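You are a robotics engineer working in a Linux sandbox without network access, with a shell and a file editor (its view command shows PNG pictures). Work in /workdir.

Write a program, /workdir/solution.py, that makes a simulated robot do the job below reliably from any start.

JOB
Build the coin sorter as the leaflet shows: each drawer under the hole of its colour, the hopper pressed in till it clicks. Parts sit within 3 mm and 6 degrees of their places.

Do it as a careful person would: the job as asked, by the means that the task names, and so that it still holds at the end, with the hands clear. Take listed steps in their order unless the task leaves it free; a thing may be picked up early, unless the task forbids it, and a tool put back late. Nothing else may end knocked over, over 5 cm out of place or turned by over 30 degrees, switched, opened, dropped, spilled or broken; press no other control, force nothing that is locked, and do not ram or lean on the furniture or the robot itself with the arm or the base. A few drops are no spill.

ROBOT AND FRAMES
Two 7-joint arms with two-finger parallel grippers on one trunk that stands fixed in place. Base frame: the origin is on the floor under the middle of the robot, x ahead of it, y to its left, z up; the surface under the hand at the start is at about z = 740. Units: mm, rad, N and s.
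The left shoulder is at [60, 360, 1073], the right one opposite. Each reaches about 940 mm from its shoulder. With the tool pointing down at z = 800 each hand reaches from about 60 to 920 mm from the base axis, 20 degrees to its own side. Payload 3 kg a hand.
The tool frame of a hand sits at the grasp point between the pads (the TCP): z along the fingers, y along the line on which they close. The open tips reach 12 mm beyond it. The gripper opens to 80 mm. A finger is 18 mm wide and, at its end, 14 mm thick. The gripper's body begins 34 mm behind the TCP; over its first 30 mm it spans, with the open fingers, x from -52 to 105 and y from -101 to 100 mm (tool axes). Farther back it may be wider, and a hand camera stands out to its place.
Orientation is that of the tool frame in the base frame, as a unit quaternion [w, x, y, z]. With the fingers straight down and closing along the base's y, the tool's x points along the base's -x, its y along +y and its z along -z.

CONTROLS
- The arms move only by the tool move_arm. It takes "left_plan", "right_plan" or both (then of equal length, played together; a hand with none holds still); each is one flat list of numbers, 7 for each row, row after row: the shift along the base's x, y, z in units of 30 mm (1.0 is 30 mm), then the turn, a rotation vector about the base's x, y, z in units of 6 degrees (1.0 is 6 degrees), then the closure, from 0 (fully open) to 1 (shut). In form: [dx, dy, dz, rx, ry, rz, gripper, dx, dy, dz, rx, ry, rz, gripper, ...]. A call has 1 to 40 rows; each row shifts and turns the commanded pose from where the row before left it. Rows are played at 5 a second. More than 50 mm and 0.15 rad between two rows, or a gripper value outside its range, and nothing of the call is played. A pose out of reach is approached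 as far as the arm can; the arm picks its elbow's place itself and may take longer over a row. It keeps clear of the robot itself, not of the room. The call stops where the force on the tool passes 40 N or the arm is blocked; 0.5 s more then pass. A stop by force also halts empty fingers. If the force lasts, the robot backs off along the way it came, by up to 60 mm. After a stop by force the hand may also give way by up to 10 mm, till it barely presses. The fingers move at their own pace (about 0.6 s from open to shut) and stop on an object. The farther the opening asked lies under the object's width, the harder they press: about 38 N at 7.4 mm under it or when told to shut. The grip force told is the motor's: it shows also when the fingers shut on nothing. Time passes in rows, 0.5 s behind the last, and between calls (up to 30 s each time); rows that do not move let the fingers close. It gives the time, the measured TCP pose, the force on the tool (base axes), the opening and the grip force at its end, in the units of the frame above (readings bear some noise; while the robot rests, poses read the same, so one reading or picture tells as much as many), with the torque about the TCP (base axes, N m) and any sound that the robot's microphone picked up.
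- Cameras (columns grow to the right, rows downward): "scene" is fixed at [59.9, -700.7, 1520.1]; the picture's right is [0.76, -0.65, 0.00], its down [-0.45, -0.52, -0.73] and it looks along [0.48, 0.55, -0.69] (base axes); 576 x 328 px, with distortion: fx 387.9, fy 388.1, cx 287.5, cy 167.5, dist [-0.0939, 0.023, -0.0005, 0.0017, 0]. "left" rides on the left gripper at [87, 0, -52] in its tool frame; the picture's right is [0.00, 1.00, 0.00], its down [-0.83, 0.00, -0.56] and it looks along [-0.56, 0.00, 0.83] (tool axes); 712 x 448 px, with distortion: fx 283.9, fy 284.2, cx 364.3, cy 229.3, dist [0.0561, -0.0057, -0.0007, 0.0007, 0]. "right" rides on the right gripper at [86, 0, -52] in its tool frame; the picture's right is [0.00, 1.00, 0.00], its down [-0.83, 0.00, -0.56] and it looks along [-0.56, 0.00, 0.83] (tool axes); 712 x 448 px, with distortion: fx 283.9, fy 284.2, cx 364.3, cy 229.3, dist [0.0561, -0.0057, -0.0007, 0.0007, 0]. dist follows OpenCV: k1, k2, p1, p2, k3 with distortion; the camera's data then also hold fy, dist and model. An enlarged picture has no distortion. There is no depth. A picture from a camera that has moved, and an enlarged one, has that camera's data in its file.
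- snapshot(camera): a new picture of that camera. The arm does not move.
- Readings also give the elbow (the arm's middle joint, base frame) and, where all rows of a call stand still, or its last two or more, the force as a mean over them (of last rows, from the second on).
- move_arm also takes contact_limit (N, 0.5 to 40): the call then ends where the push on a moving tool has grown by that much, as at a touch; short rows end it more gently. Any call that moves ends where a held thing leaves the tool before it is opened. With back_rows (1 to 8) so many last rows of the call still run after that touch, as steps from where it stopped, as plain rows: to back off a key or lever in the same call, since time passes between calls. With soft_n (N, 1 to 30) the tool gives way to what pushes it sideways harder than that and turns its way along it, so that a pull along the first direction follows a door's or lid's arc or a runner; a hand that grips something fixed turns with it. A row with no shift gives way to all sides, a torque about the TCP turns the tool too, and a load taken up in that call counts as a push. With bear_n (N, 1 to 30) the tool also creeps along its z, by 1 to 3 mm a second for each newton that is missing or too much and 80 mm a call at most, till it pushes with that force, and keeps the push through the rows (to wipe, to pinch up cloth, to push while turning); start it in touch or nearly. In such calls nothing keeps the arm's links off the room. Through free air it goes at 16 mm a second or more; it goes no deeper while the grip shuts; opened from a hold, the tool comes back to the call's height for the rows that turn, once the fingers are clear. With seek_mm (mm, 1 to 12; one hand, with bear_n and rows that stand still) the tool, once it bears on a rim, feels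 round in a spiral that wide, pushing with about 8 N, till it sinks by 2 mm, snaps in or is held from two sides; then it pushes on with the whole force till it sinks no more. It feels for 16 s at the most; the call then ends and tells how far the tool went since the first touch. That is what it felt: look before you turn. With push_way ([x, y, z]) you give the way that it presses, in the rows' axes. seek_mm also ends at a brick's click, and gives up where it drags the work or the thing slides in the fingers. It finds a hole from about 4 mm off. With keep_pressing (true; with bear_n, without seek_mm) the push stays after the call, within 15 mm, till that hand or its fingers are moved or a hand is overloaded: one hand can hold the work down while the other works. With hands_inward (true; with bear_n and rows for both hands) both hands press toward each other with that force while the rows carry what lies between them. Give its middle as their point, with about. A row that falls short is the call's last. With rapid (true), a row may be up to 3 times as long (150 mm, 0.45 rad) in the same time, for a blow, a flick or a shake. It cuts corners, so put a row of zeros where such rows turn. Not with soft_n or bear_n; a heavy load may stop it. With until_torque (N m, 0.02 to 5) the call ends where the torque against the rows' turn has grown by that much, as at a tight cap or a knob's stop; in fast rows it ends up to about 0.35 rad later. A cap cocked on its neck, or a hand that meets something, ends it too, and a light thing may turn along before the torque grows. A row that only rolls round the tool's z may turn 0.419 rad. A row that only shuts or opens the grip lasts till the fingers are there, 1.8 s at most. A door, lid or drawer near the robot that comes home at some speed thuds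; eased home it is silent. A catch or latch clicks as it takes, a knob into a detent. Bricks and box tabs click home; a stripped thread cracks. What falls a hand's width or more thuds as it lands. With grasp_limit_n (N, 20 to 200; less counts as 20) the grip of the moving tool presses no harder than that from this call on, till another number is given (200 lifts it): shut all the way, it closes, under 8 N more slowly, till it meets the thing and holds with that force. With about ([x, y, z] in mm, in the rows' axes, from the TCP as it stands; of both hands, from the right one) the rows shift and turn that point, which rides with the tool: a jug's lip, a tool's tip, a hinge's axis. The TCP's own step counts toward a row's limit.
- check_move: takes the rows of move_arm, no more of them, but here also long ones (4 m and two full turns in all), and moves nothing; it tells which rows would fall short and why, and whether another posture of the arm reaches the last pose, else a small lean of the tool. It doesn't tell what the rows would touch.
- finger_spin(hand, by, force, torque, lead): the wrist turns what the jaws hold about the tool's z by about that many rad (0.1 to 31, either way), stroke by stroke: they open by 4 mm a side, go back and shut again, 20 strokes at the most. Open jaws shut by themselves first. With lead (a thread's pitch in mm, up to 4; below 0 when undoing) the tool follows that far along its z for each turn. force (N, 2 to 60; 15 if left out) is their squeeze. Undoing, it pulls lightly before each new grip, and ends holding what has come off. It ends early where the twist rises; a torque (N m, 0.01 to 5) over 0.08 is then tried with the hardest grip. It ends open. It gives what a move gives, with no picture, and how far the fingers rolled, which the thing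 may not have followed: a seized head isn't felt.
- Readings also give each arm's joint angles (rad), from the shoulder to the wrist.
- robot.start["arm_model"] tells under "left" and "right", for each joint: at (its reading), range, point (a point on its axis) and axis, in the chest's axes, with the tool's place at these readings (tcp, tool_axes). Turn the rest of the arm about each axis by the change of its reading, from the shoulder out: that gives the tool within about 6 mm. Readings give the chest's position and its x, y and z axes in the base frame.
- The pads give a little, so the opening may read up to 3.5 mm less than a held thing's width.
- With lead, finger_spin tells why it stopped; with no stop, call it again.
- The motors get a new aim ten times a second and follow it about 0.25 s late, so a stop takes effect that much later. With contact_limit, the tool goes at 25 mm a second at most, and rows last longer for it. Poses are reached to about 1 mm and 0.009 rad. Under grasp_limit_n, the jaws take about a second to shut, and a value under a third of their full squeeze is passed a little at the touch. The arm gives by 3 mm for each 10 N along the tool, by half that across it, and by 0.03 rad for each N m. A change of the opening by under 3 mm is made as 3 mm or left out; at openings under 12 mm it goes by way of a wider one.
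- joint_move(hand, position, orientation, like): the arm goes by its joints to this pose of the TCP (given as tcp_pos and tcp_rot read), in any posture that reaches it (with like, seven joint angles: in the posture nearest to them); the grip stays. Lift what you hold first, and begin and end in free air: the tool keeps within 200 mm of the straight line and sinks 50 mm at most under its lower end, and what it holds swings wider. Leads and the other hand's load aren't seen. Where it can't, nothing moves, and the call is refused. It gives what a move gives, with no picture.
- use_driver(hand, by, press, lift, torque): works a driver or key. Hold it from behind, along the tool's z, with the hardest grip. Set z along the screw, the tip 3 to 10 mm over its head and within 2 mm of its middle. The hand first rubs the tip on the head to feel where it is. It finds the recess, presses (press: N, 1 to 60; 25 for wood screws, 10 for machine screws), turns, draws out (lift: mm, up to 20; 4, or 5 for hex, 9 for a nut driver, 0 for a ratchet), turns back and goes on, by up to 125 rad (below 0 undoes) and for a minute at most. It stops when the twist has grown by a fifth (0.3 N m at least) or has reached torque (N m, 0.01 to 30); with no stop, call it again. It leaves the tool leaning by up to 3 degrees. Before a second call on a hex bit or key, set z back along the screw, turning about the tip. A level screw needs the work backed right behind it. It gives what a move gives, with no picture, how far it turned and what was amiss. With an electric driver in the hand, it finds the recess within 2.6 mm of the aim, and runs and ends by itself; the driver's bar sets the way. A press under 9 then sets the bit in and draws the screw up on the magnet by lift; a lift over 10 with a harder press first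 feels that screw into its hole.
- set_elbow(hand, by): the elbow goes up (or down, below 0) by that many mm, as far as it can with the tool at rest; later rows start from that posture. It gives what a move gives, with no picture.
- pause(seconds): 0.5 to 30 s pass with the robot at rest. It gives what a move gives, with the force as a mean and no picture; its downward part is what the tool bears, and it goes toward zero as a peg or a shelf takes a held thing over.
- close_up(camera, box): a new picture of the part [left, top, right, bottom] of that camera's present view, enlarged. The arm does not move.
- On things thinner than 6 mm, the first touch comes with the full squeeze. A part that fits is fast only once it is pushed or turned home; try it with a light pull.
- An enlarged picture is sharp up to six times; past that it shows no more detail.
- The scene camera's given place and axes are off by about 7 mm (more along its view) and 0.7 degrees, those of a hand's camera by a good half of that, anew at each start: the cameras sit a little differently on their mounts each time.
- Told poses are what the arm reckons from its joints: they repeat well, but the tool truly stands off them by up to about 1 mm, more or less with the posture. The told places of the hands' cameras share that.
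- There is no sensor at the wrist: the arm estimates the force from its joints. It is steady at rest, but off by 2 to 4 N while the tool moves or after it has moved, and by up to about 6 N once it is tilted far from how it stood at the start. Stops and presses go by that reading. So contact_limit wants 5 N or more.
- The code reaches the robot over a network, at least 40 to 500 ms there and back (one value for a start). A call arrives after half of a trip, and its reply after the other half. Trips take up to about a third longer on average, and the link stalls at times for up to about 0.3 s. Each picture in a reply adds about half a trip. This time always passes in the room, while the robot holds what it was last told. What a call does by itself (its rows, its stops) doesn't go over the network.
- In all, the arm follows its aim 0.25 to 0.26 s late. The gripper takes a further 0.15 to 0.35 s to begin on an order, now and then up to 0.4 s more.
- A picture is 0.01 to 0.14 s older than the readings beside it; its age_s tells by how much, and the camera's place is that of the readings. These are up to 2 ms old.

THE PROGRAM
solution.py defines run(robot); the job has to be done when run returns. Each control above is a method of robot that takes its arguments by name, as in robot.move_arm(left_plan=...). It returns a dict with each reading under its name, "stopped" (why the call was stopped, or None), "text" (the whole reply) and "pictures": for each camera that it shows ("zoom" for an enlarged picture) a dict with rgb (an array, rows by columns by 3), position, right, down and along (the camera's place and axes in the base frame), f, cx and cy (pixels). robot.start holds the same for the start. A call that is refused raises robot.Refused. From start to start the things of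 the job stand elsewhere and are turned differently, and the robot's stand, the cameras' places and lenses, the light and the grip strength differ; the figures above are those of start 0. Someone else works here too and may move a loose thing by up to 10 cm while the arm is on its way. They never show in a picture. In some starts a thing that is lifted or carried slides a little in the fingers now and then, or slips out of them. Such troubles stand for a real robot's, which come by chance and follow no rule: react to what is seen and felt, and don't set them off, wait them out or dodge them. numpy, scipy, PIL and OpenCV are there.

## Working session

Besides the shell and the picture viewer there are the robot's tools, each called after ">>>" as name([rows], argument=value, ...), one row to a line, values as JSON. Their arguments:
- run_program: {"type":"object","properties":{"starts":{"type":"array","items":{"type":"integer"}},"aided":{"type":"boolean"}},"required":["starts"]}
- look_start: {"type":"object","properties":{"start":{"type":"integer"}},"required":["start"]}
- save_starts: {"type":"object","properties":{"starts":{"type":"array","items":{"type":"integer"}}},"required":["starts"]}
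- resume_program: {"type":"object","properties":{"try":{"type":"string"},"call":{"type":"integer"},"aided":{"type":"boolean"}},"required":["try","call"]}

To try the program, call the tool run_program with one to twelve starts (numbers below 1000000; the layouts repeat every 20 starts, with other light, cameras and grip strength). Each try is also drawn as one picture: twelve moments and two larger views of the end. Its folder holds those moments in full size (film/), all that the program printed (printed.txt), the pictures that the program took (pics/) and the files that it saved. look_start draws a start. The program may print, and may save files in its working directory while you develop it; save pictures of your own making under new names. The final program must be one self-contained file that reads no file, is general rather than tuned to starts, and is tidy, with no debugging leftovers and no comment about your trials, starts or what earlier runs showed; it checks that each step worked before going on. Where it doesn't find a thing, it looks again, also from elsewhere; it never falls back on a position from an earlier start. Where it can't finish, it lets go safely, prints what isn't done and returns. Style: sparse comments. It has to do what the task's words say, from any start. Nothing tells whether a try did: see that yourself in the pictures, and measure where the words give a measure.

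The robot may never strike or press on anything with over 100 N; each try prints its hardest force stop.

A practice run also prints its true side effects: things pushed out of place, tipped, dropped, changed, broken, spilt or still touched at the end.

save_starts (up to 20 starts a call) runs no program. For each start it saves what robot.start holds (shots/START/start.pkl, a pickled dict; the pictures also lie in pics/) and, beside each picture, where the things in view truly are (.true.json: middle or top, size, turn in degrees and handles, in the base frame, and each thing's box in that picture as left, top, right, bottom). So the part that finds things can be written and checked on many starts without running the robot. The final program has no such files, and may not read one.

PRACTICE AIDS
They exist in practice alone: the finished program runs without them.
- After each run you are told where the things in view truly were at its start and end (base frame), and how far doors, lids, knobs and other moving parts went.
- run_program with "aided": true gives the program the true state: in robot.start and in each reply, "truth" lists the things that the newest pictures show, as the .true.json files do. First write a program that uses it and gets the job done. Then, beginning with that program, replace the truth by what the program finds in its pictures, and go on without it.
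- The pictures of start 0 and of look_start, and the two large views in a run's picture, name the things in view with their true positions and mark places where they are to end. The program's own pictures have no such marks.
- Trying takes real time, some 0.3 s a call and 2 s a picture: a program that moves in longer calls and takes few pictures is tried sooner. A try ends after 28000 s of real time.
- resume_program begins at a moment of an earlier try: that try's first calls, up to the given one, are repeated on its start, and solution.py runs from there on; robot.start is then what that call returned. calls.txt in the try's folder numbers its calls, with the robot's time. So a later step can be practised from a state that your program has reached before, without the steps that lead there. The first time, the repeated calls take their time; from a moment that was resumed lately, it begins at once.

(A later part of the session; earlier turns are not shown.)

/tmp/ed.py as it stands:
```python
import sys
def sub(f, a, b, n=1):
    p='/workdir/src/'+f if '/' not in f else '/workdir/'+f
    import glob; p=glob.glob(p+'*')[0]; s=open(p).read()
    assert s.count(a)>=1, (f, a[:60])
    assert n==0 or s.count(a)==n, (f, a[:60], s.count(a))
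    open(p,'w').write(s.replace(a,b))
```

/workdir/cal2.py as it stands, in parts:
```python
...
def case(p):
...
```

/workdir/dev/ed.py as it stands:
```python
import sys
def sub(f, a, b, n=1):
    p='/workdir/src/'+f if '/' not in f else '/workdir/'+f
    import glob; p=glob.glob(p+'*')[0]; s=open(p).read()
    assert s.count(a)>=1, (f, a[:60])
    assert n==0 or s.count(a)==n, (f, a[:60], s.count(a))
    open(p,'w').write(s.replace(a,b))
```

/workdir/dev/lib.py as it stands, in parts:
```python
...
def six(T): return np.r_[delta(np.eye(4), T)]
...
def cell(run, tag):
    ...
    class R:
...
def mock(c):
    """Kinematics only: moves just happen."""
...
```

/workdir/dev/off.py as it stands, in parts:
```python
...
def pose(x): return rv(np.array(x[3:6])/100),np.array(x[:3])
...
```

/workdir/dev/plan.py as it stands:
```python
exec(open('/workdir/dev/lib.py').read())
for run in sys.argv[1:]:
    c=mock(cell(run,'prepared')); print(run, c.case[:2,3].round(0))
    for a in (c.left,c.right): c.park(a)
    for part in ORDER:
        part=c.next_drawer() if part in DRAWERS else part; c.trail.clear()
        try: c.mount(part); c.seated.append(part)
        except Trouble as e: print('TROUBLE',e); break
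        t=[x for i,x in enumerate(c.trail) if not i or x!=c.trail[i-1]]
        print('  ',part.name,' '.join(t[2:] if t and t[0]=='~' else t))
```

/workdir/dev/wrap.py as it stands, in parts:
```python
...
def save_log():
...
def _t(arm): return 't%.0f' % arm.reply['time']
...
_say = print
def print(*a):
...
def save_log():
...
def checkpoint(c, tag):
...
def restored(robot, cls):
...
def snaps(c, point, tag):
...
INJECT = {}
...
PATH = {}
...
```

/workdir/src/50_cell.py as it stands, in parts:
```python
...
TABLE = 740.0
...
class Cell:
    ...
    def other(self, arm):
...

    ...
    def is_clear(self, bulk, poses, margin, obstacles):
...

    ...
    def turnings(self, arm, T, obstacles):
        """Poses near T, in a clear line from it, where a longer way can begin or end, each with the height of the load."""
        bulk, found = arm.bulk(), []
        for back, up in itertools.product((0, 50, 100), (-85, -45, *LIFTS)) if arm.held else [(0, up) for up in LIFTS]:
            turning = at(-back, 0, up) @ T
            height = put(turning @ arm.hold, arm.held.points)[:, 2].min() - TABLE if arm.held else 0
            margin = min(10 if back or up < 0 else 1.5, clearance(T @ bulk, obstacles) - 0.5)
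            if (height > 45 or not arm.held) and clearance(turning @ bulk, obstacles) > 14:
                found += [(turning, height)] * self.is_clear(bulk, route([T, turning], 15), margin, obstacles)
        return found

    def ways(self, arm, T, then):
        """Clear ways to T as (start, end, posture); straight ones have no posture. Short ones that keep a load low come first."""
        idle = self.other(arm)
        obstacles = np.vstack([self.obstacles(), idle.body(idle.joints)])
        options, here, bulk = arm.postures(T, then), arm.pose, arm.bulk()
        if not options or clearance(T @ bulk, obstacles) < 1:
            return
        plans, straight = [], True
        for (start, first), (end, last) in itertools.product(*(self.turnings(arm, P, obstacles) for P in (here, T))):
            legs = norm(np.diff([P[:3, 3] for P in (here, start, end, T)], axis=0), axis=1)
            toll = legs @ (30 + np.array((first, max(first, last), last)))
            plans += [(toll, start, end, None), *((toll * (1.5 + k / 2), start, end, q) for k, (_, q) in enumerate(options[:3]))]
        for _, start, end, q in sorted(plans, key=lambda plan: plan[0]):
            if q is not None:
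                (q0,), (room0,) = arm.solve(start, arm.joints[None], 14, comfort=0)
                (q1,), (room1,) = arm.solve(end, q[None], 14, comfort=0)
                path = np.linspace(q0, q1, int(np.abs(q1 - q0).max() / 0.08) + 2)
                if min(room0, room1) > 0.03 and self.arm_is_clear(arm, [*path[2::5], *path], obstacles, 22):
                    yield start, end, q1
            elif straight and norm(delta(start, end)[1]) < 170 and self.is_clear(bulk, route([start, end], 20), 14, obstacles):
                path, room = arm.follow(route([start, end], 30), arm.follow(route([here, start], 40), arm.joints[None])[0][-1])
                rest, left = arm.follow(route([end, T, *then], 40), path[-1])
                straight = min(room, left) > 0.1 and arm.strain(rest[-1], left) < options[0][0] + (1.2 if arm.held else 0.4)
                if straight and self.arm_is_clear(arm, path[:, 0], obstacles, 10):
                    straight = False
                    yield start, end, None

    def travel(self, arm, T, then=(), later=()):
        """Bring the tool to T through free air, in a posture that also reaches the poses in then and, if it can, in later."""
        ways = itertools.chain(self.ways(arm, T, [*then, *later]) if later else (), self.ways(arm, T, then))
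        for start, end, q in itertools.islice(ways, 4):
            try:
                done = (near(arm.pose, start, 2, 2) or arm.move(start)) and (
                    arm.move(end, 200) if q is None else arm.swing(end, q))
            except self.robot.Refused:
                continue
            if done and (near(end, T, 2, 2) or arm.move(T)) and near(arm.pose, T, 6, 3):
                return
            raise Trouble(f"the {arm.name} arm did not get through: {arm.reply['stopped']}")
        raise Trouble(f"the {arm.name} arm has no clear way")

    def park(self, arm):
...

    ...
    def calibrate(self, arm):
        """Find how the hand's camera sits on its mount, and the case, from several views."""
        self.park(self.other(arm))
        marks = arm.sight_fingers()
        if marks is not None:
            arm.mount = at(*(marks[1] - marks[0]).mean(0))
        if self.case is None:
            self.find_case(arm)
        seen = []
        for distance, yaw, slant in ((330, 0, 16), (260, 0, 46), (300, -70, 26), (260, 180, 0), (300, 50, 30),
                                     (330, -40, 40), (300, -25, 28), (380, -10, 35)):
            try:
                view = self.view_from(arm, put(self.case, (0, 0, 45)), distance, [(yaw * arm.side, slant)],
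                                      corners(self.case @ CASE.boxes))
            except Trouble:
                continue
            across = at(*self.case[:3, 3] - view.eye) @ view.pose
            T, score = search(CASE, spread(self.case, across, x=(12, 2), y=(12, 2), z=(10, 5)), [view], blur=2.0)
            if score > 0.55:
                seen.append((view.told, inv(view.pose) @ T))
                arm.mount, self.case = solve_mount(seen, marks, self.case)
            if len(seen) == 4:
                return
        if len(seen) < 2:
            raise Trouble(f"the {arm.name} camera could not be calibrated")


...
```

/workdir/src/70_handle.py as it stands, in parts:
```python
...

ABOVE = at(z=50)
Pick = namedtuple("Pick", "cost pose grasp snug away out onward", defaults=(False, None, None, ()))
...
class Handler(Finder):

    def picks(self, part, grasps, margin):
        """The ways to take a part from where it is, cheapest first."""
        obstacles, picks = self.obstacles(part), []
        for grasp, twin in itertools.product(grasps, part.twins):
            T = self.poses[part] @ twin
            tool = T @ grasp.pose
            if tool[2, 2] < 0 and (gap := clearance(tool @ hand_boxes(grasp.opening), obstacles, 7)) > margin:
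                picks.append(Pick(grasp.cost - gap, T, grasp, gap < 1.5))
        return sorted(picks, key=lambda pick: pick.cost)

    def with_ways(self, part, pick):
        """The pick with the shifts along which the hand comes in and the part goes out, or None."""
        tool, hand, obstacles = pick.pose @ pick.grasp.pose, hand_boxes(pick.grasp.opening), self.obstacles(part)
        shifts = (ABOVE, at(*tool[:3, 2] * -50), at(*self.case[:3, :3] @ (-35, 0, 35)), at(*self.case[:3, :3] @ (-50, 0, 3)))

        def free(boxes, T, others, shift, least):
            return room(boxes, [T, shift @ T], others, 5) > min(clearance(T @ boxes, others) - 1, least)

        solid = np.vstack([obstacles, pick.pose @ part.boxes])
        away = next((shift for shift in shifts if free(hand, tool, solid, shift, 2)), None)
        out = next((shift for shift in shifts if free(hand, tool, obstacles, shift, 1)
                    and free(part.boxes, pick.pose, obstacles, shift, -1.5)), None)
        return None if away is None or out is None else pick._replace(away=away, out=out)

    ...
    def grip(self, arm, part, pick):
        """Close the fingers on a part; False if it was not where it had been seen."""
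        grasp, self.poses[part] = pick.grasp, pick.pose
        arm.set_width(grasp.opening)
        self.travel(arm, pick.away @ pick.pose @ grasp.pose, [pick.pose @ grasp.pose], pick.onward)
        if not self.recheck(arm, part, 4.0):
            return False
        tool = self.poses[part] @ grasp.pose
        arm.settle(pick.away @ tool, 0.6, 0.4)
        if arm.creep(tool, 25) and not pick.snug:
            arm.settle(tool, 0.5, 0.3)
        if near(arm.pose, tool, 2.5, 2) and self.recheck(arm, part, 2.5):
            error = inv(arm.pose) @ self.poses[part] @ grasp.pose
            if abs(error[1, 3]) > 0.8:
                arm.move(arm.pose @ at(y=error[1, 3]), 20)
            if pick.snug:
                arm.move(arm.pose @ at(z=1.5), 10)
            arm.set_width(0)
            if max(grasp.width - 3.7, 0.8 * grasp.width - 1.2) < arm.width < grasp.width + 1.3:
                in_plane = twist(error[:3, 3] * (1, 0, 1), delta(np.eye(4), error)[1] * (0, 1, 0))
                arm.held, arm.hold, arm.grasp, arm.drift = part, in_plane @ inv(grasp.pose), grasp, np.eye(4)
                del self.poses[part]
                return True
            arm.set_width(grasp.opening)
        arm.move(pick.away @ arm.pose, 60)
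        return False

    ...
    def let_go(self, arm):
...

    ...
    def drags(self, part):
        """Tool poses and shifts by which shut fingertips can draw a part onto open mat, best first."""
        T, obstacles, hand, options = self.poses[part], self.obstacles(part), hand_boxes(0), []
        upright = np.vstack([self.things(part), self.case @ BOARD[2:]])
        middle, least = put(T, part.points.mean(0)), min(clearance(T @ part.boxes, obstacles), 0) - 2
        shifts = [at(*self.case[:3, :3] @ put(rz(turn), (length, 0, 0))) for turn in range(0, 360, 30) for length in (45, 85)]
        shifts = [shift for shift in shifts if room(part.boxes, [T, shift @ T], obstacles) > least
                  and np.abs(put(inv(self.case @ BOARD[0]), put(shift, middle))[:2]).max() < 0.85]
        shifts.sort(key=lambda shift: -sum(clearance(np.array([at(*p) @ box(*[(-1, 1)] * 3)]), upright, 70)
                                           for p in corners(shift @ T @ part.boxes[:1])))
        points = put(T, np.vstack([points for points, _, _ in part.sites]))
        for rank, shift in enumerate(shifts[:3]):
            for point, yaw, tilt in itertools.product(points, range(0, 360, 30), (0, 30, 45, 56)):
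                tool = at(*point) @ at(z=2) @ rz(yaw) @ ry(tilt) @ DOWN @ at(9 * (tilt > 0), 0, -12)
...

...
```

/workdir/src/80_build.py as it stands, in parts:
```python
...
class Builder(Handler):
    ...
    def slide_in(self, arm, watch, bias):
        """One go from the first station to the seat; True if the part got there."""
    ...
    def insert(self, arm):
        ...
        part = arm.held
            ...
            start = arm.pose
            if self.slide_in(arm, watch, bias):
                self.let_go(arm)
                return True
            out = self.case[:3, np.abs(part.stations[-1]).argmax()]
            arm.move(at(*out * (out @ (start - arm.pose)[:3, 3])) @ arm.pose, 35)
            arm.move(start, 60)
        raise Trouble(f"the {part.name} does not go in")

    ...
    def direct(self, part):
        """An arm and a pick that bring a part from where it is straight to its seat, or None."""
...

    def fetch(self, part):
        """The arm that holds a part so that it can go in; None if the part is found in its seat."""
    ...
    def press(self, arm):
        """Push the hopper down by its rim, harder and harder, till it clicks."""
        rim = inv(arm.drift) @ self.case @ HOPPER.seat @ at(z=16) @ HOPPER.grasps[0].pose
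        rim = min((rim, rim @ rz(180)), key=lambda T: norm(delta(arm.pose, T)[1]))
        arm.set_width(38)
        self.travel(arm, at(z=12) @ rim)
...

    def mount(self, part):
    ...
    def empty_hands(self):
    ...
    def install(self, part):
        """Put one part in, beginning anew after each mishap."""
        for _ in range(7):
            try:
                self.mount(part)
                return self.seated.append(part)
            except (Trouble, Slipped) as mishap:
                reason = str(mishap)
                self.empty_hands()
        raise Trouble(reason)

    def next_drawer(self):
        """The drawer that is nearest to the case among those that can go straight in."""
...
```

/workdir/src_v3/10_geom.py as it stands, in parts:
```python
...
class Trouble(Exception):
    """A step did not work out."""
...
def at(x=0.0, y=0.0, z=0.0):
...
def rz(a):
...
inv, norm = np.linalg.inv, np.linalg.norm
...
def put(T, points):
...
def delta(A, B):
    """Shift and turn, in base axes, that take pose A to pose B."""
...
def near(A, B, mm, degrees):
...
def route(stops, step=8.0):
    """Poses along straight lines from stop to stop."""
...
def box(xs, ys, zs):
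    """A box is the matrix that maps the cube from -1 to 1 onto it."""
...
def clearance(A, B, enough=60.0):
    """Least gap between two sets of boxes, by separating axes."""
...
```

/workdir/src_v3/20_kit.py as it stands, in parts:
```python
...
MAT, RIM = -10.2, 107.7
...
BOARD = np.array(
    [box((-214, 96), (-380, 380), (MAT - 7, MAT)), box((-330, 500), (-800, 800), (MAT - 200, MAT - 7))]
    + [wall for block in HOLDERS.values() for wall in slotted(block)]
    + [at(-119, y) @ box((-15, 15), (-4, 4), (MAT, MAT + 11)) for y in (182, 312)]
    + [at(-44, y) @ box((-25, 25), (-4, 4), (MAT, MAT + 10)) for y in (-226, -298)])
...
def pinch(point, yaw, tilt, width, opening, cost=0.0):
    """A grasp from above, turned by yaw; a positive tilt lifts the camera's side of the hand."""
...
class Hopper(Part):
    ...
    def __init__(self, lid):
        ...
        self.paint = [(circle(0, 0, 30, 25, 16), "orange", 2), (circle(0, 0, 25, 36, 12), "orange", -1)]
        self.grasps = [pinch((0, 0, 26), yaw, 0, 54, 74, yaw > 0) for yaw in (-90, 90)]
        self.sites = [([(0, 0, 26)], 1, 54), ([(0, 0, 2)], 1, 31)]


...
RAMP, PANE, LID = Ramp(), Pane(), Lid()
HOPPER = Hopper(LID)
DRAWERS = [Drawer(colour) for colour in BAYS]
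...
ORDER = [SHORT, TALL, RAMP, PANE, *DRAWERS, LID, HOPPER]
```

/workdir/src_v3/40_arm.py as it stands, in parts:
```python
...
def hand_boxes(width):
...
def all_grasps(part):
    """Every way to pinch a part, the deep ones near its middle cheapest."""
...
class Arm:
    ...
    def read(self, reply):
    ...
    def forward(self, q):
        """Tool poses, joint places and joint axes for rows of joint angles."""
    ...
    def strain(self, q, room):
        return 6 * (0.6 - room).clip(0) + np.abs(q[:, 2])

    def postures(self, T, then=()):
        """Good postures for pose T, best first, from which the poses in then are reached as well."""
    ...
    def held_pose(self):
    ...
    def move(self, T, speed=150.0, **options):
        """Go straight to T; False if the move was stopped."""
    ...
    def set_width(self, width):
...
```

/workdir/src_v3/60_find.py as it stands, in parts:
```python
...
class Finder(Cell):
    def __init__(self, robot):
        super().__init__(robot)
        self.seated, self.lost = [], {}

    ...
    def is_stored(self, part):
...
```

View /workdir/m.png

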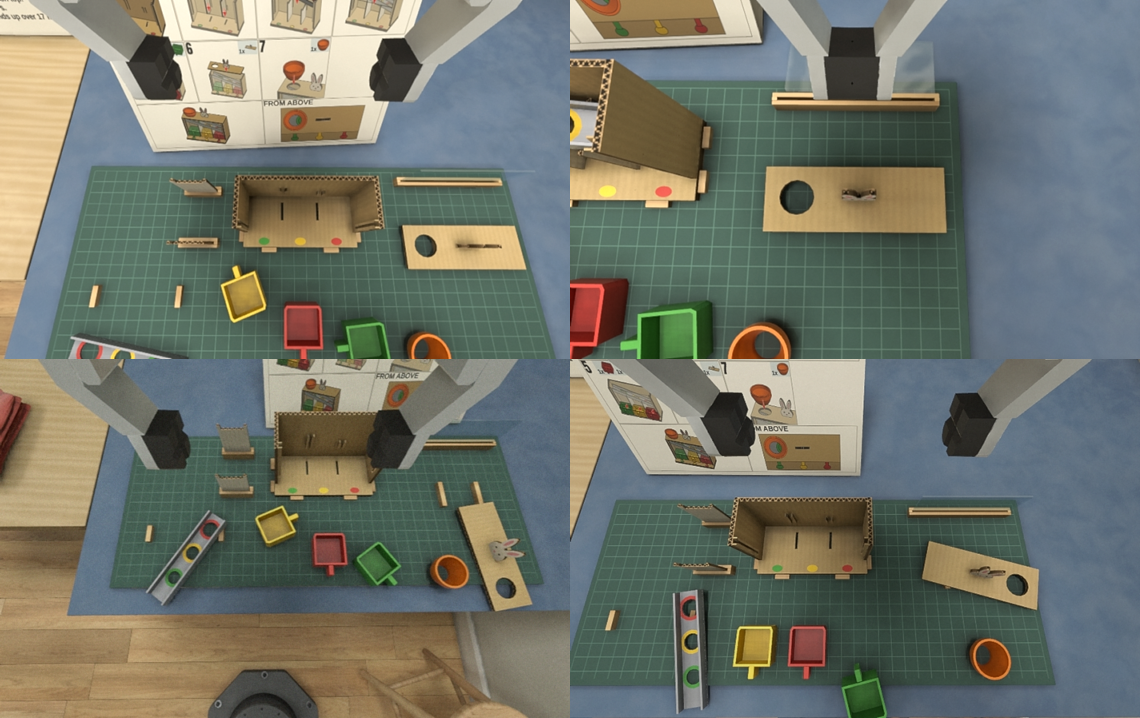

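```bash
cd /workdir && cat > /tmp/e.py <<'EOF'
exec(open('/workdir/dev/ed.py').read())
sub('20',"box((-330, 500), (-800, 800), (MAT - 200, MAT - 7))","box((-300, 500), (-800, 800), (MAT - 200, MAT - 7))")
sub('20',"self.sites = [([(0, 0, 26)], 1, 54), ([(0, 0, 2)], 1, 31)]","self.sites = [([(0, 0, 26)], 1, 54)]")
sub('40',"return 6 * (0.6 - room).clip(0) + np.abs(q[:, 2])","return 6 * (0.6 - room).clip(0) + np.abs(q[:, 2]) + 2 * (np.abs(q[:, 2]) - 1.2).clip(0)")
sub('50','''            height = put(turning @ arm.hold, arm.held.points)[:, 2].min() - TABLE if arm.held else 0
            margin = min(10 if back or up < 0 else 1.5, clearance(T @ bulk, obstacles) - 0.5)
            if (height > 45 or not arm.held) and clearance(turning @ bulk, obstacles) > 14:
                found += [(turning, height)] * self.is_clear(bulk, route([T, turning], 15), margin, obstacles)
''','''            height, margin = 0, min(10 if back or up < 0 else 1.5, clearance(T @ bulk, obstacles) - 0.5)
            if arm.held:
                load = put(inv(self.case) @ turning @ arm.hold, arm.held.points)
                height = load[:, 2].min() - MAT
                if height < 38 or back and load[:, 0].mean() < -155:
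                    continue
            if clearance(turning @ bulk, obstacles) > 14 and self.is_clear(bulk, route([T, turning], 15), margin, obstacles):
                found.append((turning, height))
''')
sub('50','''toll = legs @ (30 + ''','''toll = legs @ (40 + ''')
sub('50','''        ways = itertools.chain(self.ways(arm, T, [*then, *later]) if later else (), self.ways(arm, T, then))
        for start, end, q in itertools.islice(ways, 4):
''','''        ways = itertools.islice(self.ways(arm, T, then), 4)
        if later and any(far[0] < plain[0] + 0.8 for far, plain in zip(arm.postures(T, [*then, *later])[:1], arm.postures(T, then))):
            ways = itertools.chain(itertools.islice(self.ways(arm, T, [*then, *later]), 1), ways)
        for start, end, q in ways:
''')
sub('60','''        self.park(self.other(arm))
        return arm
''','''        self.park(self.other(arm))
        arm.set_width(80)
        return arm
''')
sub('60','''        self.seated, self.lost = [], {}''','''        self.seated, self.lost, self.missed = [], {}, []''')
sub('70','''    def picks(self, part, grasps, margin):
        """The ways to take a part from where it is, cheapest first."""
        obstacles, picks = self.obstacles(part), []
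        for grasp, twin in itertools.product(grasps, part.twins):
            T = self.poses[part] @ twin
            tool = T @ grasp.pose
            if tool[2, 2] < 0 and (gap := clearance(tool @ hand_boxes(grasp.opening), obstacles, 7)) > margin:
                picks.append(Pick(grasp.cost - gap, T, grasp, gap < 1.5))
''','''    def picks(self, part, grasps, margin, shift=np.eye(4)):
        """The ways to take a part from where it is, cheapest first; those that have missed before come late."""
        obstacles, picks = self.obstacles(part), []
        for grasp, twin in itertools.product(grasps, part.twins):
            T = shift @ self.poses[part] @ twin
            tool = T @ grasp.pose
            if tool[2, 2] < 0 and (gap := clearance(tool @ hand_boxes(grasp.opening), obstacles, 7)) > margin:
                picks.append(Pick(grasp.cost - gap + sum(3 * near(tool, miss, 12, 25) for miss in self.missed), T, grasp, gap < 1.5))
''')
sub('70','''        return None if away is None or out is None else pick._replace(away=away, out=out)''',
'''        return None if away is None or out is None else pick._replace(away=away, out=UNSLOT if self.is_stored(part) else out)''')
sub('70','ABOVE = at(z=50)','ABOVE, UNSLOT = at(z=50), at(z=25)')
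sub('70','''        arm.move(pick.away @ arm.pose, 60)
        return False''','''        self.missed.append(tool)
        arm.move(pick.away @ arm.pose, 60)
        return False''')
sub('70','''                  and np.abs(put(inv(self.case @ BOARD[0]), put(shift, middle))[:2]).max() < 0.85]''',
'''                  and (np.abs(put(inv(self.case) @ shift, middle)[:2] + (25, 0)) < (155, 370)).all()]''')
sub('70','''        for rank, shift in enumerate(shifts[:3]):
''','''        useful = list(itertools.islice((shift for shift in shifts if self.picks(part, all_grasps(part), 1.5, shift)), 3))
        for rank, shift in enumerate(useful or shifts[:3]):
''')
sub('70','draw a part onto open mat, best first','draw a part to where it can be gripped, best first')
sub('80','''            if self.slide_in(arm, watch, bias):
                self.let_go(arm)
                return True
''','''            try:
                if self.slide_in(arm, watch, bias):
                    self.let_go(arm)
                    return True
            except Trouble:
                start = at(z=35) @ start
''')
sub('80','''        for _ in range(7):
            try:
                self.mount(part)
                return self.seated.append(part)
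            except (Trouble, Slipped) as mishap:
                reason = str(mishap)
                self.empty_hands()
        raise Trouble(reason)
''','''        reasons = []
        for _ in range(9):
            try:
                self.mount(part)
                self.missed.clear()
                return self.seated.append(part)
            except (Trouble, Slipped) as mishap:
                reasons.append(str(mishap))
                self.empty_hands()
                if isinstance(mishap, Trouble) and reasons.count(reasons[-1]) == 3:
                    break
        raise Trouble(reasons[-1])
''')
s=open('/workdir/dev/wrap.py').read()
s+='''
_jump2 = Arm.jump
def _dev_jump2(self, T, q):
    name = self.held and self.held.name
    if name in INJECT:
        qs = np.linspace(self.joints, q, 21); P = self.forward(qs)[0]; d = np.cumsum(norm(np.diff(P[:, :3, 3], axis=0), axis=1))
        if d[-1] > INJECT[name]:
            k = int(np.searchsorted(d, INJECT.pop(name))) + 1
            with suppress(self.robot.Refused): _jump2(self, P[k], qs[k])
            print(_t(self), 'INJECTED drop (swing)', name, put(inv(CELL.case) @ self.held_pose(), self.held.points.mean(0)).round(0))
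            self.set_width(self.width + 8); self.set_width(0)
        else: INJECT[name] -= d[-1]
    return _jump2(self, T, q)
Arm.jump = _dev_jump2
'''
open('/workdir/dev/wrap.py','w').write(s)
EOF
python3 /tmp/e.py
cat > dev/t5.py <<'EOF'
def run(robot):
    global CELL
    rng = np.random.default_rng(int(robot.start['pictures']['scene']['rgb'].sum()))
    PATH.clear(); INJECT.clear()
    try:
        c = CELL = restored(robot, Builder)
        for part in ORDER[len(c.seated):UPTO]:
            part = c.next_drawer() if part in DRAWERS else part
            for k in range(CYCLES.get(part.name, (0,))[0]):
                INJECT[part.name] = rng.uniform(*CYCLES[part.name][1:])
                try:
                    c.mount(part); print('no drop'); INJECT.clear(); break
                except (Slipped, Trouble):
                    INJECT.clear(); c.empty_hands()
                if k == CYCLES[part.name][0] - 1: continue
                for attempt in range(3):
                    try: arm = c.fetch(part); break
                    except (Trouble, Slipped) as e:
                        print(_t(c.left), 'MISHAP in fetch', e); c.empty_hands()
                else: raise Trouble('FAILED ' + part.name)
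                print(_t(c.left), 'RECOVERED', part.name); c.missed.clear()
                if arm is None: break
                c.empty_hands(); c.park(arm)
            c.install(part); checkpoint(c, part.name)
        c.park(c.left); c.park(c.right); print(_t(c.left), 'DONE')
    except Exception:
        print(traceback.format_exc()[-900:]); _say(traceback.format_exc()[-200:])
        for a in (c.left, c.right): a.held = None
        with suppress(Exception): snaps(c, c.lost.get(part, c.case[:3, 3]), 'end')
    finally:
        save_log()
EOF
L=($(cat dev/layouts)); (python3 dev/plan.py ${L[@]:0:8} > /tmp/p1.txt 2>&1 &  python3 dev/plan.py ${L[@]:8:8} > /tmp/p2.txt 2>&1; wait); cat /tmp/p1.txt /tmp/p2.txt > /tmp/p.txt; cat > dev/psum.py <<'EOF'
import re
for l in open('/tmp/p.txt'):
    if not l.startswith('  '): print('\n'+l.strip(), end=': '); continue
    zs=[int(x) for x in re.findall(r',(-?\d+)(?= |$)', l)]
    print(l.split()[0][:3], max(zs or [0]), 'SHORT'*('SHORT' in l), end=' | ')
EOF
python3 dev/psum.py; head -10 /tmp/p.txt
```

```text
029_start20 [ 597. -149.]: sho 125  | tal 105  | ram 119  | pan 118  | red 46  | yel 47  | gre 64  | lid 123  | hop 175  | 
032_start102 [647. -49.]: sho 101  | tal 101  | ram 119  | pan 118  | yel 47  | red 46  | gre 85  | lid 123  | hop 150  | 
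029_start23 [697. -49.]: sho 101  | tal 106  | ram 119  | pan 118  | red 89  | yel 64  | gre 58  | lid 123  | hop 125  | 
032_start104 [647. -99.]: sho 124  | tal 106  | ram 204  | pan 118  | gre 89  | red 46  | yel 46  | lid 123  | hop 125  | 
032_start105 [546. -99.]: sho 125  | tal 105  | ram 144  | pan 118  | red 46  | yel 88  | gre 46  | lid 173  | hop 125  | 
031_start66 [747. -99.]: sho 101  | tal 141  | ram 124  | pan 146  | gre 47  | red 47  | yel 47  | lid 123  | hop 125  | 
031_start27 [ 747. -149.]: sho 125  | tal 141  | ram 119  | pan 118  | red 46  | yel 169  | gre 47  | lid 123  | hop 125  | 
032_start108 [648.   1.]: sho 101  | tal 101  | ram 119  | pan 118  | red 47  | yel 47  | gre 46  | lid 123  | hop 125  | 
031_start69 [547. -50.]: sho 101  | tal 101  | ram 119  | pan 118  | yel 87  | red 46  | gre 47  | lid 211  | hop 210  | 
032_start110 [697. -49.]: sho 101  | tal 106  | ram 119  | pan 118  | gre 89  | yel 47  | red 89  | lid 123  | hop 125  | 
033_start112 [546. -99.]: sho 101  | tal 106  | ram 119  | pan 118  | gre 89  | yel 89  | red 47  | lid 173  | hop 125  | 
027_start53 [ 647. -150.]: sho 146  | tal 105  | ram 119  | pan 118  | yel 46  | red 47  | gre 46  | lid 123  | hop 125  | 
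031_start35 [ 647. -149.]: sho 101  | tal 105  | ram 119  | pan 118  | yel 89  | gre 47  | red 47  | lid 123  | hop 168  | 
026_start36 [ 597. -148.]: sho 124  | tal 140  | ram 119  | pan 118  | red 89  | gre 46  | yel 46  | lid 123  | hop 210  | 
033_start117 [747. -99.]: sho 125  | tal 106  | ram 119  | pan 118  | yel 88  | red 46  | gre 107  | lid 123  | hop 125  | 
031_start39 [697.   1.]: sho 101  | tal 101  | ram 169  | pan 118  | yel 47  | gre 46  | red 46  | lid 123  | hop 125  | 029_start20 [ 597. -149.]
   short divider -38,164,3 -38,164,16 ~ -88,164,101 ~ -103,-29,125 -53,-29,40 12,-29,40 12,-29,-9
   tall divider 46,164,16 -3,164,101 ~ -103,29,105 -53,29,55 12,29,55 12,29,-10
   ramp -138,342,37 -184,288,39 -184,288,14 -184,288,-10 -184,288,12 -184,288,39 -111,3,34 -61,3,119 12,3,117 12,0,68 12,0,37
   pane 65,-262,3 65,-262,16 ~ -34,-262,101 -56,0,118 -16,0,116 -16,0,31
   red drawer -133,-2,38 -110,-59,46 -60,-59,21 -57,-59,0 -34,-59,0 4,-59,0
   yellow drawer -109,101,39 -119,240,39 -119,240,14 -119,240,-10 -119,240,12 -119,240,39 -110,0,47 -60,0,22 -57,0,0 -34,0,0 4,0,0
   green drawer -212,-118,39 -212,-118,64 ~ -110,59,47 -60,59,22 -57,59,0 -34,59,0 4,59,0
   lid -42,-264,49 -92,-264,49 -73,-2,78 -73,-2,123 12,-1,121 12,-1,106
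   hopper -191,-251,11 -191,-251,39 -191,-251,124 ~ -66,59,175 -66,59,125 13,59,123 13,59,109
```

```bash
cd /workdir && cat > /tmp/t.py <<'EOF'
exec(open('/workdir/dev/lib.py').read())
for run in ('029_start20','026_start36','031_start69'):
    c=mock(cell(run,'prepared'))
    for a in (c.left,c.right): c.park(a)
    for p in ORDER[:-1]: c.poses[p]=c.case@p.seat; c.seated.append(p)
    arm,pick=c.direct(HOPPER); tool=pick.pose@pick.grasp.pose
    print(run, arm.name, six(tool).round(0))
    for name,ps in (('plain',arm.postures(pick.away@tool,[tool])),('far',arm.postures(pick.away@tool,[tool,*pick.onward])),('end',arm.postures(pick.onward[1],pick.onward[2:]))):
        for s,q in ps: print('  ',name,round(s,2),q)
print(arm.limits.T)
EOF
python3 /tmp/t.py
```

```text
029_start20 right [ 405. -401.  773. -127. -127.   -0.]
   plain 2.71 [-0.08  0.03 -0.03  2.88  0.01  0.22  1.44]
   end 2.06 [ 1.66  0.54 -1.16  2.2   0.69  0.83  1.63]
026_start36 right [ 477. -358.  772.  120.  134.    2.]
   plain 1.62 [ 0.24  0.17 -0.21  2.67  0.16  0.29  1.34]
   end 2.06 [ 1.66  0.54 -1.16  2.2   0.69  0.83  1.63]
031_start69 right [ 390. -246.  772. -127. -127.   -1.]
   plain 2.87 [ 0.58  0.04 -0.23  2.88  0.12  0.22  1.81]
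   plain 4.31 [-1.41  1.01  1.41  2.74 -1.46  0.98 -3.46]
   far 4.32 [-1.41  1.01  1.41  2.74 -1.46  0.98 -3.46]
   end 2.76 [ 1.92  0.77 -1.28  2.11  0.92  1.    1.7 ]
   end 4.2 [-0.52  0.94  1.38  2.1  -1.07  1.13 -3.32]
[[-2.86 -1.73 -2.86  0.1  -2.86 -0.58 -3.65]
 [ 2.86  1.73  2.86  3.04  2.86  3.12  2.08]]
```

```bash
cd /workdir && cat > /tmp/e.py <<'EOF'
exec(open('/workdir/dev/ed.py').read())
sub('20',"[pinch((0, 0, 26), yaw, 0, 54, 74, yaw > 0) for yaw in (-90, 90)]","[pinch((0, 0, 26), yaw, 0, 54, 74, abs(yaw + 60) / 60) for yaw in (-60, -90, 60, 90)]")
sub('80','''        rim = inv(arm.drift) @ self.case @ HOPPER.seat @ at(z=16) @ HOPPER.grasps[0].pose
        rim = min((rim, rim @ rz(180)), key=lambda T: norm(delta(arm.pose, T)[1]))
''','''        rims = [inv(arm.drift) @ self.case @ HOPPER.seat @ at(z=16) @ grasp.pose for grasp in HOPPER.grasps]
        rim = min(rims, key=lambda T: norm(delta(arm.pose, T)[1]))
''')
EOF
python3 /tmp/e.py; cat > /tmp/t.py <<'EOF'
exec(open('/workdir/dev/lib.py').read())
for run in open('dev/layouts').read().split():
    c=mock(cell(run,'prepared'))
    for a in (c.left,c.right): c.park(a)
    for p in ORDER[:-1]: c.poses[p]=c.case@p.seat; c.seated.append(p)
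    c.trail.clear(); c.mount(HOPPER); print(run, ' '.join(x for i,x in enumerate(c.trail) if not i or x!=c.trail[i-1]))
g=HOPPER.grasps[0]; print(clearance(HOPPER.seat@g.pose@hand_boxes(66), LID.seat@LID.boxes[1:]))
EOF
python3 /tmp/t.py
cat > /tmp/cfg.py <<'EOF'
UPTO = 4
CYCLES = {'pane': (4, 15, 420)}
EOF
./mk /tmp/cfg.py dev/t5.py
```

```text
029_start20 ~ -191,-251,11 -191,-251,39 -191,-251,89 ~ -116,59,125 -66,59,125 13,59,123 13,59,109
032_start102 ~ -183,-226,10 -183,-226,37 -116,59,80 -67,59,125 12,59,123 12,59,109
029_start23 ~ -172,-251,14 -172,-251,41 -116,59,80 -67,59,125 13,59,123 13,59,109
032_start104 ~ -148,-243,11 -148,-243,38 -148,-243,63 -116,59,80 -66,59,125 12,59,123 12,59,109
032_start105 -188,-176,10 -188,-176,38 -116,59,80 -66,59,125 13,59,123 13,59,109
031_start66 ~ -204,-208,11 -204,-208,38 -116,59,80 -66,59,125 12,59,123 12,59,109
031_start27 ~ -193,-198,11 -193,-198,39 -116,59,80 -66,59,125 12,59,123 12,59,109
032_start108 ~ -185,-269,10 -185,-269,37 -116,59,80 -66,59,125 12,59,123 12,59,109
031_start69 ~ -156,-196,9 -156,-196,37 -156,-196,87 ~ -116,59,125 -67,59,125 12,59,123 12,59,109
032_start110 ~ -186,-170,10 -186,-170,38 -116,59,80 -67,59,125 12,59,123 12,59,109
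033_start112 ~ -143,-253,11 -143,-253,38 -143,-253,123 ~ -66,59,150 -66,59,125 13,59,123 13,59,109
027_start53 -176,-276,11 -176,-276,38 -176,-276,123 ~ -66,59,125 13,59,123 13,59,109
031_start35 ~ -119,-218,10 -119,-218,38 -119,-218,63 -116,59,80 -66,59,125 13,59,123 13,59,109
026_start36 -119,-210,10 -119,-210,37 -119,-210,122 ~ -66,59,150 -66,59,125 12,59,123 12,59,109
033_start117 ~ -129,-276,10 -129,-276,38 -129,-276,63 -116,59,80 -67,59,125 12,59,123 12,59,109
031_start39 ~ -148,-251,10 -148,-251,37 -148,-251,62 -116,59,80 -67,59,125 12,59,123 12,59,109
17.999999999932072
```

>>> run_program(starts=[162,165,167])

```text
start 162: the program ran to its end; ended at 1288 s after 825 calls; force stops 0; side effects: sorter pane on the floor; picture: runs/036_start162/film.png
truly, at the start (base frame, mm): tall divider middle [693.0, 116.0, 792.0], turned -90.0 degrees; short divider middle [608.0, 116.0, 784.0], turned -90.0 degrees; coin ramp middle [567.0, 277.0, 754.0], turned -61.0 degrees; front pane middle [713.0, -311.0, 786.0], turned -90.0 degrees; yellow coin drawer middle [484.0, 31.0, 761.0], turned -90.0 degrees; red coin drawer middle [485.0, -49.0, 761.0], turned -90.0 degrees; green coin drawer middle [444.0, -176.0, 761.0], turned 58.0 degrees; sorter lid middle [604.0, -311.0, 782.0], turned -90.0 degrees; coin hopper middle [464.0, -275.0, 762.0], turned -5.0 degrees; sorter case middle [647.0, -49.0, 806.0], turned -90.0 degrees; sorter kit board middle [588.0, -49.0, 753.0], turned -90.0 degrees
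truly, at the end (base frame, mm): tall divider middle [660.0, -19.0, 791.0], turned 0.0 degrees; short divider middle [660.0, -78.0, 783.0], turned 0.0 degrees; coin ramp middle [660.0, -49.0, 826.0], turned -90.0 degrees; front pane middle [265.0, 147.0, 1.0], turned -34.0 degrees; yellow coin drawer middle [485.0, 32.0, 761.0], turned -91.0 degrees; red coin drawer middle [484.0, -49.0, 761.0], turned -90.0 degrees; green coin drawer middle [444.0, -176.0, 761.0], turned 58.0 degrees; sorter lid middle [604.0, -313.0, 782.0], turned -90.0 degrees; coin hopper middle [464.0, -275.0, 762.0], turned -5.0 degrees; sorter case middle [647.0, -48.0, 806.0], turned -90.0 degrees; sorter kit board middle [588.0, -49.0, 753.0], turned -90.0 degrees; sorter leaflet middle [923.0, -83.0, 873.0], turned -84.0 degrees
raceback (most recent call last):
  File "solution.py", line 1915, in run
    else: raise Trouble('FAILED ' + part.name)
          ^^^^^^^^^^^^^^^^^^^^^^^^^^^^^^^^^^^^
<run_path>.Trouble: FAILED pane

start 165: the program ran to its end; ended at 1338 s after 769 calls; force stops 0; side effects: sorter pane on the floor; picture: runs/036_start165/film.png
truly, at the start (base frame, mm): tall divider middle [593.0, 66.0, 792.0], turned -90.0 degrees; short divider middle [508.0, 66.0, 784.0], turned -90.0 degrees; coin ramp middle [342.0, 157.0, 754.0], turned 80.0 degrees; front pane middle [613.0, -361.0, 786.0], turned -90.0 degrees; yellow coin drawer middle [440.0, -9.0, 761.0], turned 111.0 degrees; red coin drawer middle [385.0, -99.0, 761.0], turned -90.0 degrees; green coin drawer middle [369.0, -181.0, 761.0], turned -174.0 degrees; sorter lid middle [504.0, -361.0, 782.0], turned -90.0 degrees; coin hopper middle [358.0, -275.0, 762.0], turned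 78.0 degrees; sorter case middle [547.0, -99.0, 806.0], turned -90.0 degrees; sorter leaflet middle [778.0, -33.0, 873.0], turned -87.0 degrees; sorter kit board middle [488.0, -99.0, 753.0], turned -90.0 degrees
truly, at the end (base frame, mm): tall divider middle [560.0, -69.0, 791.0], turned 1.0 degrees; short divider middle [560.0, -128.0, 783.0], turned 0.0 degrees; coin ramp middle [560.0, -99.0, 826.0], turned -90.0 degrees; yellow coin drawer middle [442.0, 57.0, 761.0], turned 114.0 degrees; red coin drawer middle [383.0, -102.0, 761.0], turned -87.0 degrees; green coin drawer middle [369.0, -181.0, 761.0], turned -174.0 degrees; sorter lid middle [504.0, -361.0, 782.0], turned -90.0 degrees; coin hopper middle [358.0, -275.0, 762.0], turned 78.0 degrees; sorter case middle [547.0, -98.0, 806.0], turned -90.0 degrees; sorter kit board middle [488.0, -99.0, 753.0], turned -90.0 degrees; sorter leaflet middle [778.0, -33.0, 873.0], turned -87.0 degrees
raceback (most recent call last):
  File "solution.py", line 1915, in run
    else: raise Trouble('FAILED ' + part.name)
          ^^^^^^^^^^^^^^^^^^^^^^^^^^^^^^^^^^^^
<run_path>.Trouble: FAILED pane

start 167: the program ran to its end; ended at 2222 s after 1365 calls; force stops 0; side effects: none; picture: runs/036_start167/film.png
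truly, at the start (base frame, mm): tall divider middle [793.0, 16.0, 792.0], turned -90.0 degrees; short divider middle [708.0, 16.0, 784.0], turned -90.0 degrees; coin ramp middle [585.0, 95.0, 760.0], turned -34.0 degrees; front pane middle [813.0, -411.0, 786.0], turned -90.0 degrees; yellow coin drawer middle [640.0, -64.0, 761.0], turned 24.0 degrees; red coin drawer middle [585.0, -149.0, 761.0], turned -90.0 degrees; green coin drawer middle [562.0, -233.0, 761.0], turned -55.0 degrees; sorter lid middle [585.0, -444.0, 776.0], turned 9.0 degrees; coin hopper middle [553.0, -347.0, 762.0], turned 8.0 degrees; sorter case middle [747.0, -149.0, 806.0], turned -90.0 degrees; sorter kit board middle [688.0, -149.0, 753.0], turned -90.0 degrees
truly, at the end (base frame, mm): tall divider middle [763.0, -119.0, 791.0], turned 0.0 degrees; short divider middle [763.0, -179.0, 783.0], turned 0.0 degrees; coin ramp middle [763.0, -151.0, 825.0], turned -90.0 degrees; front pane middle [734.0, -150.0, 826.0], turned -90.0 degrees; yellow coin drawer middle [643.0, -65.0, 761.0], turned 24.0 degrees; red coin drawer middle [587.0, -150.0, 761.0], turned -90.0 degrees; green coin drawer middle [563.0, -234.0, 761.0], turned -55.0 degrees; sorter lid middle [586.0, -444.0, 775.0], turned 9.0 degrees; coin hopper middle [557.0, -348.0, 762.0], turned 8.0 degrees
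```

```bash
cd /workdir; for r in 162 165 167; do echo == $r; ./ev 036_start$r 5000 | grep -v -E 'INSPECT .* True|snap|mo .* None' | awk '/INJECTED/{f=1} f' | sed -E 's/stopped in row [0-9]+ (left|right) hand//; s/ v \[([0-9]+),[0-9,]*\]/ v\1/; s/\.,/,/g; s/\.\]/]/g; s/\[0 0 50\]//g' | cut -c1-110 | head -48; done
```

```text
== 162
t300 INJECTED drop pane [-49 -78 151]
t302 ! right None {'heard': 'thud'} [-0.8 -1.2 -0.9] [597.7 -125.6 935.6]
t297 MISHAP the pane slipped out of the hand v 46
 mo pane [-19,-4,79],[-0.06,-0.1,0.99] 0.37 v47
 mo pane [-49,-88,38],[0.01,0.01,-1] 0.58 v50
 mo pane [-49,-87,32],[0,0.07,-1] 0.9 v53
t381 grip pane right True 2.7 [-38 0 -9 47 0 -174]   
t412 grip pane left True 2.7 [0 0 -11 0 0 0] [-6 77 20] 
t419 HANDOVER from right True
t412 RECOVERED pane
t428 ! left None {'heard': 'thud,thud,thud'} [4.8 0.3 3] [523.1 14.1 988.8]
 mo pane [-13,-6,84],[0.01,1,-0] 0.48 v61
 mo pane [-180,-13,77],[0.7,0.45,0.56] 0.54 v64
 mo pane [-123,40,85],[-0.09,0.96,0.25] 0.3 v67
 mo pane [-19,-12,85],[-0.07,-0.99,-0.09] 0.38 v70
 mo pane [-187,1,67],[0.77,-0.17,0.61] 0.28 v73
 mo pane [-15,6,88],[0.04,-1,0.01] 0.37 v76
 mo pane [-18,-13,79],[-0.03,-1,0.04] 0.39 v79
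 mo pane [-204,-137,61],[-0.98,-0.03,-0.21] 0.4 v82
 mo pane [62,-253,44],[0.15,-0.09,-0.99] 0.36 v88
 mo pane [64,-250,57],[0.04,-0.21,0.98] 0.26 v91
t648 MISHAP the pane is not in sight v 99
 mo pane [113,48,65],[-0.44,0.82,0.36] 0.45 v100
 mo pane [-18,-10,91],[-0.05,-1,-0.02] 0.42 v106
 mo pane [-143,-4,77],[-0.1,-0.79,-0.61] 0.31 v109
 mo pane [-17,-8,83],[0.05,-1,-0.02] 0.39 v112
 mo pane [-15,8,91],[0.04,-1,-0.01] 0.37 v115
 mo pane [-16,-10,78],[-0.05,-1,0] 0.4 v118
 mo pane [-194,-125,79],[-0.95,-0.03,-0.3] 0.35 v121
 mo pane [63,-253,44],[0.14,-0.09,-0.99] 0.36 v127
 mo pane [64,-249,59],[-0.04,0.19,-0.98] 0.26 v130
t870 MISHAP in fetch the pane is not in sight
 mo pane [119,19,140],[0.46,-0.13,-0.88] 0.37 v139
 mo pane [12,-18,84],[-0.2,0.98,0.01] 0.27 v142
 mo pane [-22,-10,88],[-0.2,-0.98,-0.01] 0.44 v145
 mo pane [-16,-9,74],[-0.06,-1,0.03] 0.36 v148
 mo pane [-154,-177,90],[0.09,0.86,-0.5] 0.63 v151
 mo pane [-15,-7,92],[-0.03,-1,0.01] 0.36 v154
 mo pane [-166,-7,81],[0.48,0.47,0.74] 0.26 v157
 mo pane [61,-248,40],[-0.09,0.06,0.99] 0.33 v163
 mo pane [65,-245,56],[-0.02,0.16,-0.99] 0.2 v166
t1071 MISHAP in fetch the pane is not in sight
 mo pane [129,99,58],[-0.87,-0.02,0.5] 0.49 v175
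 mo pane [-22,-9,91],[-0.21,-0.98,-0.01] 0.45 v181
 mo pane [-191,-10,57],[0.44,0.1,0.89] 0.28 v184
 mo pane [-14,2,77],[-0.01,-0.99,-0.11] 0.35 v187
 mo pane [-15,-10,72],[0.05,1,-0.01] 0.41 v190
 mo pane [-162,-135,78],[-0.15,0.98,-0.12] 0.36 v193
== 165
t343 INJECTED drop pane [-24 -262 132]
t345 ! right None {'heard': 'thud'} [1.3 0.5 0] [522 -361.2 916.7]
t341 MISHAP the pane slipped out of the hand v 47
 mo pane [-18,-272,48],[0.19,0,-0.98] 0.72 v48
t398 recheck pane False 0.54 v 52
t400 grip pane right False 18.8 [-38 0 -9 0 -30 0]   
 mo pane [-15,-261,38],[-0.15,0,0.99] 0.83 v53
t449 grip pane right True 2.5 [-38 0 -9 47 0 -174]   
t479 grip pane left True 2.3 [0 0 -11 0 0 0] [14 77 15] 
t486 HANDOVER from right True
t479 RECOVERED pane
t493 ! left  F [-0.8 -2.2 -1.9] [400.9 -37.2 839.2]
t494 ! left  F [-0.6 -1.9 0.6] [400.2 -37.3 837.4]
t498 ! left None {'heard': 'thud,thud'} [0.6 -2.2 -3.7] [400.3 -37.1 897.6]
 mo pane [-14,8,94],[-0.07,1,-0.01] 0.45 v70
 mo pane [-14,-8,81],[-0.04,-1,0.02] 0.47 v73
 mo pane [-15,10,72],[0,-1,-0.01] 0.43 v76
 mo pane [-18,-12,82],[-0.09,-0.99,-0.09] 0.46 v79
 mo pane [-15,-9,73],[0.05,1,-0] 0.41 v82
 mo pane [-174,-137,86],[0.62,0.67,-0.42] 0.27 v85
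 mo pane [118,153,138],[-0.86,0.33,-0.38] 0.27 v88
t704 MISHAP the pane is not in sight v 93
 mo pane [63,-264,44],[0.07,0.26,-0.96] 0.28 v97
 mo pane [-14,8,86],[0.06,-1,0.01] 0.41 v103
 mo pane [-15,-6,78],[-0.05,-1,-0.01] 0.43 v106
 mo pane [-14,-6,73],[0,-1,-0.02] 0.43 v109
 mo pane [-15,-13,89],[0.11,0.99,0.08] 0.43 v112
 mo pane [-15,-8,78],[-0.05,-1,-0] 0.41 v115
 mo pane [-12,-9,73],[0.03,1,-0] 0.35 v118
t910 MISHAP in fetch the pane is not in sight
 mo pane [66,-253,37],[0.03,0.16,-0.99] 0.22 v127
 mo pane [64,-268,44],[-0.05,-0.22,0.98] 0.29 v130
 mo pane [-15,9,93],[-0.07,1,0.01] 0.46 v136
 mo pane [-14,-6,77],[0.05,1,0.01] 0.45 v139
 mo pane [-15,-7,75],[-0.03,-1,-0.03] 0.41 v142
 mo pane [-17,-11,83],[-0.09,-0.99,-0.07] 0.44 v145
 mo pane [-14,13,75],[-0.02,-1,0.03] 0.4 v148
 mo pane [-15,-9,73],[0.07,1,-0.02] 0.34 v151
t1114 MISHAP in fetch the pane is not in sight
 mo pane [66,-253,39],[-0.02,-0.16,0.99] 0.22 v160
 mo pane [-15,8,87],[-0.08,1,-0.01] 0.46 v169
 mo pane [-13,-7,75],[0.05,1,0.01] 0.35 v172
 mo pane [-15,-7,73],[-0.03,-1,-0.03] 0.43 v175
 mo pane [-17,-13,92],[-0.04,-1,-0.08] 0.44 v178
 mo pane [-16,-8,80],[-0.05,-1,0.02] 0.44 v181
 mo pane [-168,-138,79],[-0.04,-0.96,0.28] 0.41 v184
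t1319 MISHAP in fetch the pane is not in sight
Traceback most recent call last:
== 167
t297 INJECTED drop pane [-64 -154 77]
t294 MISHAP the pane slipped out of the hand v 46
 mo pane [-106,-151,-8],[1,-0.02,-0.01] 0.94 v47
t338 grip pane right True 73.8 [0 -11 -38 90 0 0]   snug
t340 HANDOVER from right False
t366 grip pane left True 74.3 [-44 0 -38 30 -110 -110] [-5 77 20] 
t372 HANDOVER from right True
t394 grip pane right True 2.5 [0 0 -11 0 0 0] [29 -56 49] 
t403 HANDOVER from left True
t403 RECOVERED pane
t413 ! right  F [0.5 2.1 1.8] [813.7 -407.8 826.6]
t414 ! right  F [0.6 2.6 2.2] [814 -407.7 826.6]
t417 LAID [66 -262 67 0 0 90]
 mo pane [55,-260,28],[0.55,0.01,-0.83] 0.74 v59
t454 ! right  F [-5 0.3 -0.9] [789.6 -412.7 812.1]
t462 grip pane right False 22.1 [0 0 -11 0 0 0] [-28 0 42]  
 mo pane [66,-257,37],[0,-0.09,1] 0.78 v64
t500 grip pane right True 2.5 [0 0 -11 0 0 0]   
t506 INJECTED drop pane [58 -254 88]
t505 MISHAP the pane slipped out of the hand v 69
 mo pane [14,-255,-3],[-0.99,-0.06,0.15] 0.82 v70
t550 ! right  F [0.8 0.4 1.7] [761.6 -402.8 769.7]
t552 ! right  F [0.7 0 2.1] [761.8 -403 769.7]
RAKED pane
 mo pane [18,-335,-5],[-0.99,0.01,0.12] 0.78 v73
t586 recheck pane False 0.7 v 76
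t586 grip pane right False 79.8 [-69 10 -38 16 -119 -119]   
 mo pane [17,-335,-3],[0.99,-0.02,-0.13] 0.76 v77
t621 grip pane right True 73.8 [-69 10 -38 16 -119 -119]   
t623 HANDOVER from right False
t650 grip pane left True 2.5 [0 0 -9 0 -30 0] [-27 60 46] 
t657 HANDOVER from right True
t686 grip pane right True 2.5 [0 0 -11 0 0 0] [-5 -77 20] 
t692 HANDOVER from left True
t692 RECOVERED pane
t699 ! right stopped right hand: the held thing left the tool; the commanded pose is now the measured one {'he
 mo pane [38,-253,2],[-0.97,0.04,-0.25] 0.84 v88
t737 ! right  F [0.5 2.5 0.5] [785 -401 775.6]
t738 ! right  F [0.6 2.1 0.5] [785 -401.1 775.6]
RAKED pane
 mo pane [37,-337,2],[0.97,0,0.24] 0.83 v91
t783 grip pane right True 74.1 [-69 10 -38 16 -119 -119] [-12 -13 47]  
t785 HANDOVER from right False
t789 INJECTED drop pane [-49 -137 112]
t692 MISHAP the pane slipped out of the hand v 95
 mo pane [-42,-148,52],[-0.93,0.36,-0] 0.91 v99
 mo pane [72,-246,53],[-0.15,0.19,-0.97] 0.27 v105
 mo pane [-17,-10,93],[-0.13,-0.99,-0.01] 0.55 v108
```

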